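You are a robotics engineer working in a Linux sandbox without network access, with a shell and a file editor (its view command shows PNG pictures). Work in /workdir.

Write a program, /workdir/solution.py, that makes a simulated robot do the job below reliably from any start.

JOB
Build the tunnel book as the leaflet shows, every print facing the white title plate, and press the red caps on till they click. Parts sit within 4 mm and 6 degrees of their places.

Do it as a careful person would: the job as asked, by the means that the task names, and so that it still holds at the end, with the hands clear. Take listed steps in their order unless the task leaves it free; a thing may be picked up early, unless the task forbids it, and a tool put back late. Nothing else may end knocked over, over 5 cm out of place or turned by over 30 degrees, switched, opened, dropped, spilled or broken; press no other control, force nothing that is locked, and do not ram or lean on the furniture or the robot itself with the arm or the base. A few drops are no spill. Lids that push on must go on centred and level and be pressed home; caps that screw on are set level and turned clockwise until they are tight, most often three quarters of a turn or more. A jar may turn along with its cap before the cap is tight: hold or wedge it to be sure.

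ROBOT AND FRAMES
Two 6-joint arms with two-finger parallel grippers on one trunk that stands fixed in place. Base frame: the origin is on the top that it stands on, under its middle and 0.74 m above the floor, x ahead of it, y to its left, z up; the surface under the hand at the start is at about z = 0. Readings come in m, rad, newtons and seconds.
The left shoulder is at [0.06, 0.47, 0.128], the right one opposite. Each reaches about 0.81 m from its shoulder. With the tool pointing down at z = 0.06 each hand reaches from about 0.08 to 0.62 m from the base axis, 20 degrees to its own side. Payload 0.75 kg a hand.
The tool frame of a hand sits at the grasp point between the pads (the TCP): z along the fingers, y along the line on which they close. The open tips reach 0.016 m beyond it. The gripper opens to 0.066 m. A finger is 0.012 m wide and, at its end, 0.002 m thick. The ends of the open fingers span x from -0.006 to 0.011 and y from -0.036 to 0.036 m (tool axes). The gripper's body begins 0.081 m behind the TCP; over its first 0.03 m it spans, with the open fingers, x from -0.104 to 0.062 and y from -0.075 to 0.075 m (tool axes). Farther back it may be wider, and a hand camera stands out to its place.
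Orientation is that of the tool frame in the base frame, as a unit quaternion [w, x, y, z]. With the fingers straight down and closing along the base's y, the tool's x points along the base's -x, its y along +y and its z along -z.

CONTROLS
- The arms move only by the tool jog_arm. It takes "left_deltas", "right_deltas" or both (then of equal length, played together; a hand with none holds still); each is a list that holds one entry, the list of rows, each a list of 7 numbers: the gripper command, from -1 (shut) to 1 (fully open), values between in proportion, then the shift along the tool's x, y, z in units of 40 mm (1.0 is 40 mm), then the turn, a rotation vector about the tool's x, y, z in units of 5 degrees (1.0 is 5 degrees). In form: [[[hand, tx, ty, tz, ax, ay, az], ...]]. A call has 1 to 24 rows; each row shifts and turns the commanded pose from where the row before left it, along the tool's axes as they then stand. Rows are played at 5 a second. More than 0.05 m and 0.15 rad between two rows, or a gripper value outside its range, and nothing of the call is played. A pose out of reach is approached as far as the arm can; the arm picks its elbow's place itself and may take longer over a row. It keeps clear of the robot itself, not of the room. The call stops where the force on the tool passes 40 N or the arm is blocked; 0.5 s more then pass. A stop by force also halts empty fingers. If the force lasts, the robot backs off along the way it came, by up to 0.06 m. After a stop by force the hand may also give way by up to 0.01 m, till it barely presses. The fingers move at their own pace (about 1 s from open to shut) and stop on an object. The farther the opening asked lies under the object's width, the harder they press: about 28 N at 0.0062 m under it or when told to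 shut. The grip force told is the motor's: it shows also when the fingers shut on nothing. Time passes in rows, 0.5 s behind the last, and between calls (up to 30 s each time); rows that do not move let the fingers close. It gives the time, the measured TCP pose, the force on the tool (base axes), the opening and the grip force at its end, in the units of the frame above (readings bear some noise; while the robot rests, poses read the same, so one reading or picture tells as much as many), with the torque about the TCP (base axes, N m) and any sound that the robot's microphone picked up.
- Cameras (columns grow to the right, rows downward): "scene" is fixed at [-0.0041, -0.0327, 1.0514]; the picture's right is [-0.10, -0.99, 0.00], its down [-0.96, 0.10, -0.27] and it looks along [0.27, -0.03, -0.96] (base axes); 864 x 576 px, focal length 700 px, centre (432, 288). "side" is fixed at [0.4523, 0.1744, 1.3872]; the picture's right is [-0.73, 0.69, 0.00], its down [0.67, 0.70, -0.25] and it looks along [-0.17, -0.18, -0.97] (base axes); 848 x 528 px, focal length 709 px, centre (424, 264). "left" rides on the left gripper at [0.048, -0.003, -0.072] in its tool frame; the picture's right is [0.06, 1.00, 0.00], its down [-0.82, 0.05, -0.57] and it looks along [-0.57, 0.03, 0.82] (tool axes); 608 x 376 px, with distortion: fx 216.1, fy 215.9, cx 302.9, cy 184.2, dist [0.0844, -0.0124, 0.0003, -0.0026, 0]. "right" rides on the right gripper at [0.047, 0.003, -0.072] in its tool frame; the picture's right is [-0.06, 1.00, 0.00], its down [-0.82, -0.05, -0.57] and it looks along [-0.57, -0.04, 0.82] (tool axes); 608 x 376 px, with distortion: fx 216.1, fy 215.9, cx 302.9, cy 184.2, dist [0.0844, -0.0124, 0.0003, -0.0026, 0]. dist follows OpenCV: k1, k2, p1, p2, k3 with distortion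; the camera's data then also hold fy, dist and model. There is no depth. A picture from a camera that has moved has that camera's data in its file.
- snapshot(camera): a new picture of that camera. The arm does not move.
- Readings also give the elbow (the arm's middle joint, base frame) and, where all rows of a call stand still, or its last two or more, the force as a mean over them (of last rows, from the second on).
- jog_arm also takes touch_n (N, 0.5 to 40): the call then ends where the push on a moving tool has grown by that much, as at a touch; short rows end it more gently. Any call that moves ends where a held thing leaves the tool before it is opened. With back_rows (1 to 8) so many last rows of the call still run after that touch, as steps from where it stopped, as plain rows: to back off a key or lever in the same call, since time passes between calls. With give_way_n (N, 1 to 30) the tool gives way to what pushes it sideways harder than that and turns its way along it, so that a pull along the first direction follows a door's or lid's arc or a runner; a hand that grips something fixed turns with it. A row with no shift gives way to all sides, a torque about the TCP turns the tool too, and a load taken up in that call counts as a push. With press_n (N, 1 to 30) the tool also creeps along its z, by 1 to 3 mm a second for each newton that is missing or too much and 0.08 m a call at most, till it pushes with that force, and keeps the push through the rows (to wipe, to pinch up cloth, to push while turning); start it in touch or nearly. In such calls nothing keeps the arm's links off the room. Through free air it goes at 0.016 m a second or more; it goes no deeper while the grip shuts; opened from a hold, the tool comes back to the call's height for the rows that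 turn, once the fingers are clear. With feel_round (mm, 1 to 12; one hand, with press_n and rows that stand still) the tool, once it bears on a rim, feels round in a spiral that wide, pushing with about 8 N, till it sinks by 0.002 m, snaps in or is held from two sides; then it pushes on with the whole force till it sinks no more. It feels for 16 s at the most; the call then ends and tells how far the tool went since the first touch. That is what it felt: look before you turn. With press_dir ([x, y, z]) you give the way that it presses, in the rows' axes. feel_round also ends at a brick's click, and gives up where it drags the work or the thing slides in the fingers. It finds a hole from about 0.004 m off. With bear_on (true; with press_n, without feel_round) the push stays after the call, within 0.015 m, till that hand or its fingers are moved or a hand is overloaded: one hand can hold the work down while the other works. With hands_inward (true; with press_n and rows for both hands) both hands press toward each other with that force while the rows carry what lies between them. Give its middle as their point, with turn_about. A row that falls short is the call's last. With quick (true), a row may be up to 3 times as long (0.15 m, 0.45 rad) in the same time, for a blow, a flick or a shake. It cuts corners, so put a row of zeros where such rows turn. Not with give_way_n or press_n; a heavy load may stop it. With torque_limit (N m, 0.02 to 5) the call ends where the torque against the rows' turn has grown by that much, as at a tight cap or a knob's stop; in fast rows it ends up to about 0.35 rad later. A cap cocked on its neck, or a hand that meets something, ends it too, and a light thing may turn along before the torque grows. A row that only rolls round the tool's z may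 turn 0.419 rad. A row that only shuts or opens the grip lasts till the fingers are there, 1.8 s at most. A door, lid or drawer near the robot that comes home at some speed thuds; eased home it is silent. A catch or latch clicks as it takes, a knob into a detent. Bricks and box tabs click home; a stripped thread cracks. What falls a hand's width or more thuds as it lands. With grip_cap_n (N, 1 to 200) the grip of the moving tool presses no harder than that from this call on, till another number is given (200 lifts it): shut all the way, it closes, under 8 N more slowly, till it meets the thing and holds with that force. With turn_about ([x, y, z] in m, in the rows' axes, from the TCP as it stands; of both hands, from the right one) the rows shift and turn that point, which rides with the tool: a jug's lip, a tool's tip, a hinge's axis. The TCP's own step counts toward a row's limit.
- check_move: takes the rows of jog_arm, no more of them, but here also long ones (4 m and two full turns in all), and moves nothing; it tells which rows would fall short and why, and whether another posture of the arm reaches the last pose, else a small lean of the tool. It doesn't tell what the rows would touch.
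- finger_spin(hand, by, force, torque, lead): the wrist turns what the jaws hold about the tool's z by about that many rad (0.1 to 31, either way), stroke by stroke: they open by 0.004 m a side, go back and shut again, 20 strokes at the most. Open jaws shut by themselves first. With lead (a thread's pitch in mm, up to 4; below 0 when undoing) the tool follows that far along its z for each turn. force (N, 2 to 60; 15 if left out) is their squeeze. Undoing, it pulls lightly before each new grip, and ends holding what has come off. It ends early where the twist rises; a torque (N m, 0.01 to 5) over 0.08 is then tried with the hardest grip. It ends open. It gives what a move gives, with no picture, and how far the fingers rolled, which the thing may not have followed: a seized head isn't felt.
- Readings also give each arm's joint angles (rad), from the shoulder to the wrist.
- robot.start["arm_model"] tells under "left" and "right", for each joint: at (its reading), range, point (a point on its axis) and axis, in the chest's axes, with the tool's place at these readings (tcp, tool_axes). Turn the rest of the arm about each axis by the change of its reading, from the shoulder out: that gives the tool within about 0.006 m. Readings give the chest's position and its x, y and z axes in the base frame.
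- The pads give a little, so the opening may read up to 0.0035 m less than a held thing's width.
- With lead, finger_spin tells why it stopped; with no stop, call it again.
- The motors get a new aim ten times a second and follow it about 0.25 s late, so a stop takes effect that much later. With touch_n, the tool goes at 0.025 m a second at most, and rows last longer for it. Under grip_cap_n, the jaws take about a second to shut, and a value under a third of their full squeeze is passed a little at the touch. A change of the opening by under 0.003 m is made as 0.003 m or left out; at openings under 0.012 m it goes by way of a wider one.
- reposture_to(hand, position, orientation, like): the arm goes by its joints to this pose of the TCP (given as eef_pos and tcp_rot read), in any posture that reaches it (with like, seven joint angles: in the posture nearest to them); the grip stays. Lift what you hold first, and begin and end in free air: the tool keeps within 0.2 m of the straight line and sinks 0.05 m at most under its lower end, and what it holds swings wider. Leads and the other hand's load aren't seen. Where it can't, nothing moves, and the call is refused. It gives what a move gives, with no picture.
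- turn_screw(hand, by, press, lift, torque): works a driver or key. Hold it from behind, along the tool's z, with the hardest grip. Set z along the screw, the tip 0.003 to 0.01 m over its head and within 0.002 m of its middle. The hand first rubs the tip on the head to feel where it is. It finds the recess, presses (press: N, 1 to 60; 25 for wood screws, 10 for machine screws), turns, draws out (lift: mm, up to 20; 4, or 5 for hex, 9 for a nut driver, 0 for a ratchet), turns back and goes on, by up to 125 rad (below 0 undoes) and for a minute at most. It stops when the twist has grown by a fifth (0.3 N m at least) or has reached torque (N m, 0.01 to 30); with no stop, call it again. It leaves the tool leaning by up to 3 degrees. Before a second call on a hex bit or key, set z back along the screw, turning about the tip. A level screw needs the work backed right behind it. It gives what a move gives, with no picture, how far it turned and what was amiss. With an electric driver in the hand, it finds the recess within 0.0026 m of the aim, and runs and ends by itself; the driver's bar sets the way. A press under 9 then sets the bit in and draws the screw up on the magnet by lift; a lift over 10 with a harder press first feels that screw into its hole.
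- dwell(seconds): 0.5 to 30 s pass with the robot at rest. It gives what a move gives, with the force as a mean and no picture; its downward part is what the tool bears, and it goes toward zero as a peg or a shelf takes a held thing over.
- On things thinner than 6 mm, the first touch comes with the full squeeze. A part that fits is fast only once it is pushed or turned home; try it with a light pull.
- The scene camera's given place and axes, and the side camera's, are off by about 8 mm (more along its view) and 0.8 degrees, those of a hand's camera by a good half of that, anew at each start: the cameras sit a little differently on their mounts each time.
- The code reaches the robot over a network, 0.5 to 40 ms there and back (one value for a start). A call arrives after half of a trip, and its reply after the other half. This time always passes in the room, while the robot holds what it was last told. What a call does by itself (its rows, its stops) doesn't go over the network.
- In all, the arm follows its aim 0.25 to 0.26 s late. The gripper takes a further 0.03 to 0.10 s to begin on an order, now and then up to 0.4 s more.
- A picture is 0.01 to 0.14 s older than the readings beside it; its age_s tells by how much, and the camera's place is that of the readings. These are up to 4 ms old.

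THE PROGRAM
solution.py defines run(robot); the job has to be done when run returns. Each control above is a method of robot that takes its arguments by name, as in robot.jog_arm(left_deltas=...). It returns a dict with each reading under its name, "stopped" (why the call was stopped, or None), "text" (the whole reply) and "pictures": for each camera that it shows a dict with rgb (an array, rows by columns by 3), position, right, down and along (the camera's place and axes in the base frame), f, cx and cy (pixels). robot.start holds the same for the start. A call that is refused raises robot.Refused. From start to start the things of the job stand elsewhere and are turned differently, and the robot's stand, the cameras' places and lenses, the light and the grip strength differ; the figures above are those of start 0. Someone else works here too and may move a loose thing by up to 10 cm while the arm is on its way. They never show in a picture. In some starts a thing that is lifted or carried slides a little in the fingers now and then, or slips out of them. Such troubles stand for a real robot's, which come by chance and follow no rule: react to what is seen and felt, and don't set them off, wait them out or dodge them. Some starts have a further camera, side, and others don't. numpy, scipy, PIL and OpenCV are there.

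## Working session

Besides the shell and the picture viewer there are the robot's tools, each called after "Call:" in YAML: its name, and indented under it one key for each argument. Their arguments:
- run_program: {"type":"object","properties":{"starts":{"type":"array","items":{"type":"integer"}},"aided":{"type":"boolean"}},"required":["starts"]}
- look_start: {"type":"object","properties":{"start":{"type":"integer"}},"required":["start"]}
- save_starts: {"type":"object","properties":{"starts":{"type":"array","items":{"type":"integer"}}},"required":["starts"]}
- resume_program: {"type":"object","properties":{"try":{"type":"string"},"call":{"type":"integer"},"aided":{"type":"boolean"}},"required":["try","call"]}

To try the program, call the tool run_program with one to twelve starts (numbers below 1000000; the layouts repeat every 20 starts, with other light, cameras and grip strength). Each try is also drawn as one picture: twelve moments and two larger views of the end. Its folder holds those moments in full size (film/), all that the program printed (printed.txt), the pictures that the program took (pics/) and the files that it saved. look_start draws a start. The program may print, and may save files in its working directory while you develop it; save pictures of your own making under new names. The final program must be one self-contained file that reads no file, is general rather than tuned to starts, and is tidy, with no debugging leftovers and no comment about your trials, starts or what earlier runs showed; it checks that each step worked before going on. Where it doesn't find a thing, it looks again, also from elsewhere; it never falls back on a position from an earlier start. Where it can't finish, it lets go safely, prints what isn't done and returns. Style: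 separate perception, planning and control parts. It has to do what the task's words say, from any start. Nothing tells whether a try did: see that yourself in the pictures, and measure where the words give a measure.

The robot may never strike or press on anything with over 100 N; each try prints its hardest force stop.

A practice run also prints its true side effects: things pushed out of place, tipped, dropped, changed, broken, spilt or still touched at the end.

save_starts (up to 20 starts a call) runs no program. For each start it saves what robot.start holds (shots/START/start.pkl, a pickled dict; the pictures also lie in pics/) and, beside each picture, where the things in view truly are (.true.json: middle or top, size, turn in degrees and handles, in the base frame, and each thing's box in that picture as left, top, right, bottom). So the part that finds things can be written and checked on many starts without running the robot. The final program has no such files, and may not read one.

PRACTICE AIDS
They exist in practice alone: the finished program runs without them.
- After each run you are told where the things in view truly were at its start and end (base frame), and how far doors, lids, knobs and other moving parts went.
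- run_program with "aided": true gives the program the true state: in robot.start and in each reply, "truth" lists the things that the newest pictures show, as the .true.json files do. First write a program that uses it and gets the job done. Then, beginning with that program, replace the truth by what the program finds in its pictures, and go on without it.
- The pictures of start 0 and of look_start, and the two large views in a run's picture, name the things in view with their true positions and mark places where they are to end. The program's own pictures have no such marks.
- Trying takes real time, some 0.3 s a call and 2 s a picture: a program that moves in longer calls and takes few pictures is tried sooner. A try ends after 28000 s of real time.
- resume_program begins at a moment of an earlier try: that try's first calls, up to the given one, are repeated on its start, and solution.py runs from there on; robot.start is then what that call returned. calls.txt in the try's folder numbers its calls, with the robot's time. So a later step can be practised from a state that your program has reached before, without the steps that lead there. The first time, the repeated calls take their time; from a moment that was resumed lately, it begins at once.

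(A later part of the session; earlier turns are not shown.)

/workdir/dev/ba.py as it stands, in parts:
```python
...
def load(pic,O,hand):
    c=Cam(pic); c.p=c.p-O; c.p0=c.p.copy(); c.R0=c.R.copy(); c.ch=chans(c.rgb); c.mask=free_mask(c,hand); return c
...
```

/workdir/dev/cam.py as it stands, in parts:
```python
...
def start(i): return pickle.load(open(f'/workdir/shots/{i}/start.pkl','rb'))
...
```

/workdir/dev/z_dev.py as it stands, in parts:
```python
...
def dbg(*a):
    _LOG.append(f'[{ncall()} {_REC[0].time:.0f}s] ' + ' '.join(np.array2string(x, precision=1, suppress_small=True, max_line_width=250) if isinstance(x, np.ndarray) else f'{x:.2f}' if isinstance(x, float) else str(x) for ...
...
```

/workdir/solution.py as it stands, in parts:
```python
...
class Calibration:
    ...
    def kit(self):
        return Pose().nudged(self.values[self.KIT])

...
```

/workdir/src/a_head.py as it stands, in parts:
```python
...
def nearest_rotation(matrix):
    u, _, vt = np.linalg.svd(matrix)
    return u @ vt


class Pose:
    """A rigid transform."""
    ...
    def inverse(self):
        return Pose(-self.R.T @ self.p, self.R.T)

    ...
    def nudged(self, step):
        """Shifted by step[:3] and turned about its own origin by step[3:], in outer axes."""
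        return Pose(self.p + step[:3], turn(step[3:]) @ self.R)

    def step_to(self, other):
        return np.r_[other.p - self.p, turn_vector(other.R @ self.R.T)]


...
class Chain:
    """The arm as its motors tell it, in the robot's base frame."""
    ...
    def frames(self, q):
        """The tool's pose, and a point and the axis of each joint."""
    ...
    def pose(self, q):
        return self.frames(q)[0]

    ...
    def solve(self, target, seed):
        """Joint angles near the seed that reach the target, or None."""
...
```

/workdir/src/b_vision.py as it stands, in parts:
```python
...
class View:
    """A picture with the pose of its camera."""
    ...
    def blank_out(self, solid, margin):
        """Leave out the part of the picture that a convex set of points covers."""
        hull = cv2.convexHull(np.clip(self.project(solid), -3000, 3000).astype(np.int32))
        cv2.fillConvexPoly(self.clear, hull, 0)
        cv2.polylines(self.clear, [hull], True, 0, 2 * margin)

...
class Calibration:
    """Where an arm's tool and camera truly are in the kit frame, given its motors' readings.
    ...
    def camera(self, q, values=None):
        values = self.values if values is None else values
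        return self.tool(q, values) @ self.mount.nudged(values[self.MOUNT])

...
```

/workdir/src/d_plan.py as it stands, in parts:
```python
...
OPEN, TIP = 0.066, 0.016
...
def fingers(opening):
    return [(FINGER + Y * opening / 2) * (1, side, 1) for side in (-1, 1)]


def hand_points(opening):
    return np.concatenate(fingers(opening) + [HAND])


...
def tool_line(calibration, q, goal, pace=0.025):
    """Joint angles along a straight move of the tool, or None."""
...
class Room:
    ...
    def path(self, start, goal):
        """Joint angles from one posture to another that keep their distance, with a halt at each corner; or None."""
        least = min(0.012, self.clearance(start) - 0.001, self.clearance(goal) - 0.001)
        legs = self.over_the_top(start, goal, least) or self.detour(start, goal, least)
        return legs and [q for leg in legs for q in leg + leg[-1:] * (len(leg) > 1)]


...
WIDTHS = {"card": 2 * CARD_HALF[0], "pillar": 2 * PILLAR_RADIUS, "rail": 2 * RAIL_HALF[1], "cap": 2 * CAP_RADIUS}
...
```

```bash
cd /workdir; for r in 010 011 012; do echo "=== $r"; awk '/^def goto/{f=1} /development wrapper/{f=0} f' runs/${r}_start1/solution.py | tail -n +6 | cut -c1-220 | tail -62; done; cut -c1-170 runs/011_start1/dbg.txt | head -30
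```

```text
=== 010
def prepare(robot):
    L, R = Arm(robot, 'left'), Arm(robot, 'right')
    for a, sg in ((L, 1), (R, -1)):
        a.synchronise()
        a.slide(Pose((0.27, 0.33 * sg, 0.25), a.tool.R))
    calibrate(L); goto(L, (-0.03, 0.3, 0.22), -90, 20)
    calibrate(R); goto(R, (-0.03, -0.3, 0.22), 90, 20)
    checkpoint('cal', (L, R))
    return L, R

def both(L, R, tag):
    for a in (L, R):
        v = a.look(); keep(v, tool=L.tool)
    dbg(tag, L.tool.p * 1e3, 'open', L.opening * 1e3, 'F', L.force)

def run(robot):
    L, R = restore() if RESUME else prepare(robot)
    goto(R, (-0.14, -0.12, 0.20), 220, -10)
    R.slide(Pose((-0.14, -0.12, 0.09), leaning(220, -15)))
    lean = leaning(-90, 35)
    for i, rack in ((0, 4), (1, 1)):
        L.set_opening(0.02)
        goto(L, (RACK_X[rack], RACK_Y, 0.19), -90, 35)
        grasp = Pose((RACK_X[rack], RACK_Y, 0.117), lean)
        L.slide(grasp.shifted(Z * 0.025)); L.settle(grasp.shifted(Z * 0.025), np.zeros((1, 3)), 0.0015)
        L.slide(grasp, 0.01); L.settle(grasp, np.zeros((1, 3)), (0.0007, 0.0015, 0.0015))
        both(L, R, 'at card')
        L.set_opening(0)
        held = L.tool.inverse() @ Pose((RACK_X[rack], RACK_Y, FLOOR_Z))
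        held.p[1] = 0; held.R = lean.T
        both(L, R, 'gripped')
        L.slide(L.tool.shifted(Z * 0.025), 0.008, False)
        L.slide(L.tool.shifted(Z * 0.095))
        at = lambda z: Pose((SLOT_X[i], 0, z)) @ held.inverse()
        L.slide(at(0.137))
        both(L, R, 'carried')
        L.slide(at(0.05))
        feet = held([(0, 0, 0), (0, -0.055, 0), (0, 0.055, 0)])
        L.settle(at(0.047), feet, (0.0008, 0.0006, 0.002))
        both(L, R, 'above')
        L.slide(at(0.035), 0.004, False); dbg('miss', (L.tool(feet) - at(0.035)(feet)).ravel() * 1e3)
        both(L, R, 'in')
        L.slide(at(0.019), 0.005, False); dbg('miss', (L.tool(feet) - at(0.019)(feet)).ravel() * 1e3)
        both(L, R, 'down')
        L.set_opening(0.014)
        L.slide(L.tool.shifted(Z * 0.06), 0.015)
        both(L, R, 'left')
    checkpoint('two', (L, R))


=== 011
def prepare(robot):
    L, R = Arm(robot, 'left'), Arm(robot, 'right')
    for a, sg in ((L, 1), (R, -1)):
        a.synchronise()
        a.slide(Pose((0.27, 0.33 * sg, 0.25), a.tool.R))
    calibrate(L); goto(L, (-0.03, 0.3, 0.22), -90, 20)
    calibrate(R); goto(R, (-0.03, -0.3, 0.22), 90, 20)
    checkpoint('cal', (L, R))
    return L, R

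def both(L, R, tag):
    for a in (L, R):
        v = a.look(); keep(v, tool=R.tool)
    dbg(tag, R.tool.p * 1e3, 'open', R.opening * 1e3, 'F', R.force)

def run(robot):
    L, R = restore()
    R.slide(R.tool.shifted(Z * 0.11))
    goto(R, (-0.05, -0.25, 0.22), 90, 20)
    goto(L, (-0.13, 0.0, 0.22), -50, 30)
    L.slide(Pose((-0.15, 0.0, 0.08), leaning(-40, 50)))
    for hole, k, ln in ((3, 0, 15), (2, 3, 15)):
        lean = leaning(90, ln)
        R.set_opening(0.032)
        goto(R, (HOLDER_X[k], HOLDER_Y, 0.19), 90, ln)
        grasp = Pose((HOLDER_X[k], HOLDER_Y, 0.105), lean)
        R.slide(grasp.shifted(Z * 0.045)); R.settle(grasp.shifted(Z * 0.045), np.zeros((1, 3)), 0.002)
        R.slide(grasp, 0.012); R.settle(grasp, np.zeros((1, 3)), (0.0007, 0.001, 0.0015))
        both(L, R, 'at pillar')
        R.set_opening(0)
        held = R.tool.inverse() @ Pose((HOLDER_X[k], HOLDER_Y, FLOOR_Z))
        held.p[1] = 0; held.R = lean.T
        both(L, R, 'gripped')
        R.slide(R.tool.shifted(Z * 0.025), 0.006, False)
        R.slide(R.tool.shifted(Z * 0.025))
        at = lambda z: Pose((*HOLES[hole], z)) @ held.inverse()
        R.slide(at(0.07))
        both(L, R, 'carried')
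        R.slide(at(0.05))
        feet = held([(0, 0, 0)])
        R.settle(at(0.046), feet, (0.0005, 0.0005, 0.002), 10)
        both(L, R, 'above')
        R.slide(at(0.036), 0.003, False); dbg('miss', (R.tool(feet) - at(0.036)(feet)).ravel() * 1e3)
        both(L, R, 'in')
        if (R.tool(feet) - at(0.036)(feet))[0, 2] > 0.003: break
        R.slide(at(0.025), 0.005, False); dbg('miss', (R.tool(feet) - at(0.025)(feet)).ravel() * 1e3)
        both(L, R, 'down')
        R.set_opening(0.026)
        R.slide(R.tool.shifted(Z * 0.06), 0.015)
        both(L, R, 'left')
    checkpoint('pillars', (L, R))


=== 012
def prepare(robot):
    L, R = Arm(robot, 'left'), Arm(robot, 'right')
    for a, sg in ((L, 1), (R, -1)):
        a.synchronise()
        a.slide(Pose((0.27, 0.33 * sg, 0.25), a.tool.R))
    calibrate(L); goto(L, (-0.03, 0.3, 0.22), -90, 20)
    calibrate(R); goto(R, (-0.03, -0.3, 0.22), 90, 20)
    checkpoint('cal', (L, R))
    return L, R

G = Pose((0, 0, 0.087))
def in_hand(R, held):
    v = R.look(); T = R.tool
    out = lambda e: placed(pillar_outline(G(e)), G.inverse())
    fit = fit_thing([v], out, T @ held @ G, [], trust((0.003, 0.0005, 0.003), (0.01, 0.1, 0.01), T.R), (8, 5, 3, 2, 1.5))
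    P = fit.pose @ G.inverse()
    keep(v, tool=T, part=P)
    return T.inverse() @ P, P, fit

def run(robot):
    L, R = restore()
    held = R.tool.inverse() @ Pose((-0.073, -0.067, 0.042)); held.p[1] = 0; held.R = leaning(90, 15).T
    hole = np.r_[HOLES[3], 0]; s = -1
    rng = np.random.default_rng(0)
    for ex, ey in ((0, 0), (0, 1.5), (0, -1.5), (1.5, 0), (-1.5, 0), (1.5, 1.5), (-1.5, -1.5), (0, 2.5), (0, -2.5), (0, 0)):
        R.slide(R.tool.shifted(Z * (0.055 - (R.tool @ held).p[2])), 0.005, False)
        held, P, fit = in_hand(R, held)
        e = np.array([ex, ey, 0]) * 1e-3
        at = lambda x, z, tilt: Pose(hole + e + (s * x * 1e-3, 0, z * 1e-3), turn(Y * s * np.radians(tilt))) @ held.inverse()
        R.slide(at(-2.5, 46, 8), 0.01)
        R.settle(at(-2.5, 46, 8), held([(0, 0, 0)]), (0.0008, 0.0008, 0.0015))
        dbg('TRIAL', ex, ey, 'held', held.p * 1e3, np.degrees(turn_vector(held.R @ leaning(90, 15))), fit.agreeing, fit.tried)
        for group in ([(-2.5, 43, 8), (-2.5, 41, 8), (-2, 40, 8)], [(-1, 39.5, 8), (0, 39, 8), (1, 38.5, 8), (2, 38, 8), (2.5, 37, 8)], [(1.5, 36, 6), (0.5, 34, 4), (0, 32, 2), (0, 30, 0)]):
            path = [R.calibration.solve(at(*w), R.q) for w in group]
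            R.follow(path, False)
            h2, P, fit = in_hand(R, held)
            dbg('   foot', (P.p - hole) * 1e3, 'blind', ((R.tool @ held).p - hole) * 1e3, 'tilt', np.degrees(turn_vector(P.R)), fit.agreeing, R.force)
            if group[0][0] == -1 and P.p[2] > 0.0412: break
        held = h2
    checkpoint('pillars', (L, R))


[107 120s] goto right None [ 38.8 -15.4 110.2  16.1  70.4 125.9] [-1.9 -2.6  3.2 -2.  -1.7 -4.8]
[108 121s] goto left out of reach [ 78.4   4.9  90.3 -18.3  58.8 213. ] [-234.8  125.7  -97.3  341.7  -13.6 -661.1]
[111 125s] goto right None [ 57.4  -2.1 101.2   8.5  65.9 145.2] [-0.9 -5.3  9.2 -1.9 -5.8 -2.9]
[112 126s]   settle [-0.  -1.8 -0.7] [-0.5 -4.2  7.1 -4.4 -2.8  2.5] [ 0.2 11.2 11.6 -2.4 -2.9 -1.9]
[113 128s]   settle [ 1.6  1.2 -1.3] [-1.1  7.  -3.9 -1.  -3.9  0.9] [-0.4 14.6  9.7 -2.8 -4.9 -1.5]
[114 128s]   settle [-0.3  0.4 -1.1] [ 1.7  5.2 -3.4 -1.4  3.7  3.9] [ 0.5 17.2  8.  -3.6 -3.   0.5]
[116 128s] at pillar [ -80.3 -149.6  103.9] open 31.80 F [ 7.4  9.6 -2.9]
[119 130s] gripped [ -80.4 -149.6  104.2] open 12.60 F [ 6.8 11.4  0. ]
[124 134s] carried [-72.4 -67.9 158.4] open 12.20 F [ -4.5 -10.8  -1.4]
[125 134s]   settle [-0.3  1.1  6.1] [-2.  -9.7 -5.3  6.4  6.7 -1.3] [ 1.5 14.9  4.1 -2.3  0.6  3. ]
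[126 135s]   settle [0.6 0.  0.8] [-0.7 -0.2 -2.3 -0.9  2.   0.7] [ 1.1 14.8  3.  -2.7  1.5  3.4]
[127 136s]   settle [-0.5 -0.1 -0.5] [ 0.  -0.6  2.9  1.4 -2.4  0.7] [ 1.2 14.5  4.4 -2.   0.3  3.7]
[129 136s] above [-72.4 -68.1 131.7] open 12.20 F [3.3 6.  2.6]
[130 138s] miss [-0.3  3.1  5.4]
[132 138s] in [-72.4 -66.1 127.6] open 12.20 F [ 1.8  2.2 12. ]
[132 138s] CHECKPOINT pillars 132
```

```bash
cd /workdir; cat > src/e_control.py <<'E'


# ======================================================================================
# Control: one arm, steered by its joints through the friction of its motors
# ======================================================================================

class Trouble(Exception):
    """A step didn't go as it should."""


class Arm:
    """Moves one arm to true poses in the kit frame, works its gripper and takes its pictures."""

    ROW_SHIFT, ROW_TURN, MAX_ROWS = 0.04, np.radians(5), 24
    FRICTION = 1e-3 * np.array([2.3, 17.0, 6.5, 2.3, 3.5, 3.2])
    STIFFNESS = np.array([120.0, 125.0, 190.0, 12.0, 25.0, 15.0])
    PAD_GIVE = 0.0013

    def __init__(self, robot, side):
        self.robot, self.side = robot, side
        self.chain = Chain(robot.start, side)
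        self.read(robot.start)
        picture = robot.start["pictures"].get(side) or robot.snapshot(camera=side)["pictures"][side]
        axes = np.array([picture["right"], picture["down"], picture["along"]]).T
        mount = self.chain.pose(self.q).inverse() @ Pose(picture["position"], nearest_rotation(axes))
        self.calibration = Calibration(self.chain, mount)
        self.aim = self.q.copy()
        self.offset = np.zeros(6)
        self.grip = 1.0
        self.load = self.held = None

    def read(self, reply):
        """Take in the readings; the tool's place sharpens the rounded joint angles."""
        q = np.array(reply[self.side + "_joint angles"])[Chain.USED]
        tool, jacobian = self.chain.jacobian(q)
        rows = jacobian[:3]
        miss = np.array(reply[self.side + "_eef_pos"]) - tool.p
        self.q = q + rows.T @ np.linalg.solve(rows @ rows.T + 0.03 * np.eye(3), miss)
        self.opening = reply[self.side + "_opening"]
        self.force = np.array(reply[self.side + "_ft_force"])
        self.text = reply["text"]

    @property
    def tool(self):
        return self.calibration.tool(self.q)

    def shape(self):
        """Points on the hand and on what it carries, in the tool's frame."""
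        points = hand_points(self.opening)
        return np.r_[points, self.held(self.load.points())] if self.load else points

    def holds(self, kind):
        return max(0.0005, WIDTHS[kind] - 0.0038) < self.opening < WIDTHS[kind] + 0.002

    def droop(self, q):
        """How far the joints come to rest from their aims, friction aside."""
        tool, points, axes = self.chain.frames(q)
        moment = np.cross(points[4] + tool((0, 0, -0.11)) - 2 * points[1], -Z) @ axes[1]
        return self.offset + np.array([0, 0.036 * moment - 0.023, 0, 0, 0, 0])

    def synchronise(self):
        """Give the motors a known aim that holds the arm where it stands."""
        like = np.zeros(7)
        like[Chain.USED] = self.aim = self.q - self.droop(self.q)
        here = self.chain.pose(self.aim)
        x, y, z, w = Rotation.from_matrix(here.R).as_quat()
        try:
            self.read(self.robot.reposture_to(hand=self.side, position=here.p.tolist(), orientation=[w, x, y, z],
                                              like=like.tolist()))
        except self.robot.Refused as refusal:
            dbg('refused', refusal)
            return

    def play(self, aims):
        """Send the motors through these joint aims, one row each."""
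        rows, last = [], self.chain.pose(self.aim)
        for aim in aims:
            step = last.step_to(self.chain.pose(aim))
            pieces = int(max(np.linalg.norm(step[:3]) / 0.048, np.linalg.norm(step[3:]) / 0.145)) + 1
            for _ in range(pieces):
                shift, twist = step[:3] @ last.R / pieces, step[3:] @ last.R / pieces
                rows.append([self.grip, *(shift / self.ROW_SHIFT).tolist(), *(twist / self.ROW_TURN).tolist()])
                last = last.nudged(step / pieces)
        self.heard = ""
        for first in range(0, len(rows), self.MAX_ROWS):
            reply = self.robot.jog_arm(**{self.side + "_deltas": [rows[first:first + self.MAX_ROWS]]})
            self.read(reply)
            self.heard += reply["text"]
            0 and dbg([l for l in reply['text'].split('\n') if not l.startswith(('left', 'right', 'chest', 'time'))])
            if reply["stopped"] or "out of reach" in reply["text"]:
                self.synchronise()
                raise Trouble(f"the {self.side} arm stopped: {reply['stopped'] or 'out of reach'}")
        self.aim = np.array(aims[-1])

    def follow(self, path, free=True):
        """Drive the joints along a path, leading each by its friction. In free air, learn from the miss."""
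        if not path or any(q is None for q in path):
            raise Trouble(f"the {self.side} arm has no way there")
        aims, reached, heading = [], self.q.copy(), np.zeros(6)
        for q in path:
            moving = np.abs(q - reached) > 1e-3
            heading[moving] = np.sign(q - reached)[moving]
            reached[moving] = q[moving]
            aims.append(q - self.droop(q) + heading * self.FRICTION)
        self.play(aims + aims[-1:] * (len(path) > 1))
        if free:
            self.offset += 0.5 * np.clip(self.q - path[-1], -0.015, 0.015)

    def slide(self, goal, pace=0.025, free=True):
        self.follow(tool_line(self.calibration, self.q, goal, pace), free)

    def guide(self, poses):
        """Lead the held part through these poses, in touch with the work."""
        self.follow([self.calibration.solve(pose @ self.held.inverse(), self.q) for pose in poses], False)

    def settle(self, goal, points, tolerance, tries=6):
        """Bring these points of the tool to where they are at the goal, within a tolerance along each axis."""
        for count in range(tries):
            if (np.abs(self.tool(points) - goal(points)) < tolerance).all():
                break
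            self.follow([self.calibration.solve(goal, self.q)])
        dbg('    settled', count, ((self.tool(points) - goal(points)) * 1e3).ravel())

    def push(self, q, point, force):
        """From a posture in touch, push with a force at a point of the tool."""
        tool, jacobian = self.chain.jacobian(q)
        force = self.calibration.kit().R @ force
        torques = jacobian.T @ np.r_[force, np.cross(tool.R @ point, force)]
        self.play([q - self.droop(q) + torques / self.STIFFNESS + np.clip(torques * 4, -1, 1) * self.FRICTION] * 2)

    def set_opening(self, width):
        grip = float(np.clip(2 * width / OPEN - 1, -1, 1))
        if grip != self.grip:
            self.grip = grip
            self.play([self.aim])

    def look(self):
        picture = self.robot.snapshot(camera=self.side)["pictures"][self.side]
        view = View(picture, self.calibration.camera(self.q))
        self.blank_fingers(view)
        return view

    def blank_fingers(self, view):
        for finger in fingers(self.opening + self.PAD_GIVE * bool(self.load)):
            view.blank_out(self.tool(finger[finger[:, 2] > -0.05]), 2)
E
python3 - <<'E'
import pickle,glob,collections
C=collections.Counter()
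for f in glob.glob('/workdir/runs/*/log.pkl'):
    try: d=pickle.load(open(f,'rb'))
    except Exception as e: continue
    for e in d['log']:
        if 'out' in e:
            for l in e['out']['text'].split('\n'):
                if not l.startswith(('left_','right_','chest','time','left joints allow','right joints allow')): C[l[:200]]+=1
            if e['out']['stopped']: C['STOP '+str(e['out']['stopped'])]+=1
        else: C['REF '+e['refused'][:200]]+=1
for k,v in C.most_common(30): print(v,k)
E
```

```text
689 taken
1 right hand out of reach, approached as far as the arm can: row 9 (row 9: the arm is stretched; short by 0.01 m and 0.0 rad)
1 left hand out of reach, approached as far as the arm can: row 7 (row 7: joint 6 at its end (1 is at the shoulder); short by 0.004 m and 0.017 rad)
1 left hand out of reach, approached as far as the arm can: row 1 (row 1: joint 6 at its end (1 is at the shoulder); short by 0.015 m and 0.087 rad)
1 right hand out of reach, approached as far as the arm can: row 11 (row 11: joint 6 at its end (1 is at the shoulder); short by 0.009 m and 0.035 rad)
1 left hand out of reach, approached as far as the arm can: row 4 (row 4: the arm is stretched; short by 0.004 m and 0.017 rad)
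1 left hand out of reach, approached as far as the arm can: row 2 (row 2: the arm is stretched; short by 0.009 m and 0.052 rad)
1 left hand out of reach, approached as far as the arm can: row 3 (row 3: the arm is stretched; short by 0.009 m and 0.07 rad)
1 left hand out of reach, approached as far as the arm can: row 4 (row 4: the arm is stretched; short by 0.011 m and 0.0 rad)
```

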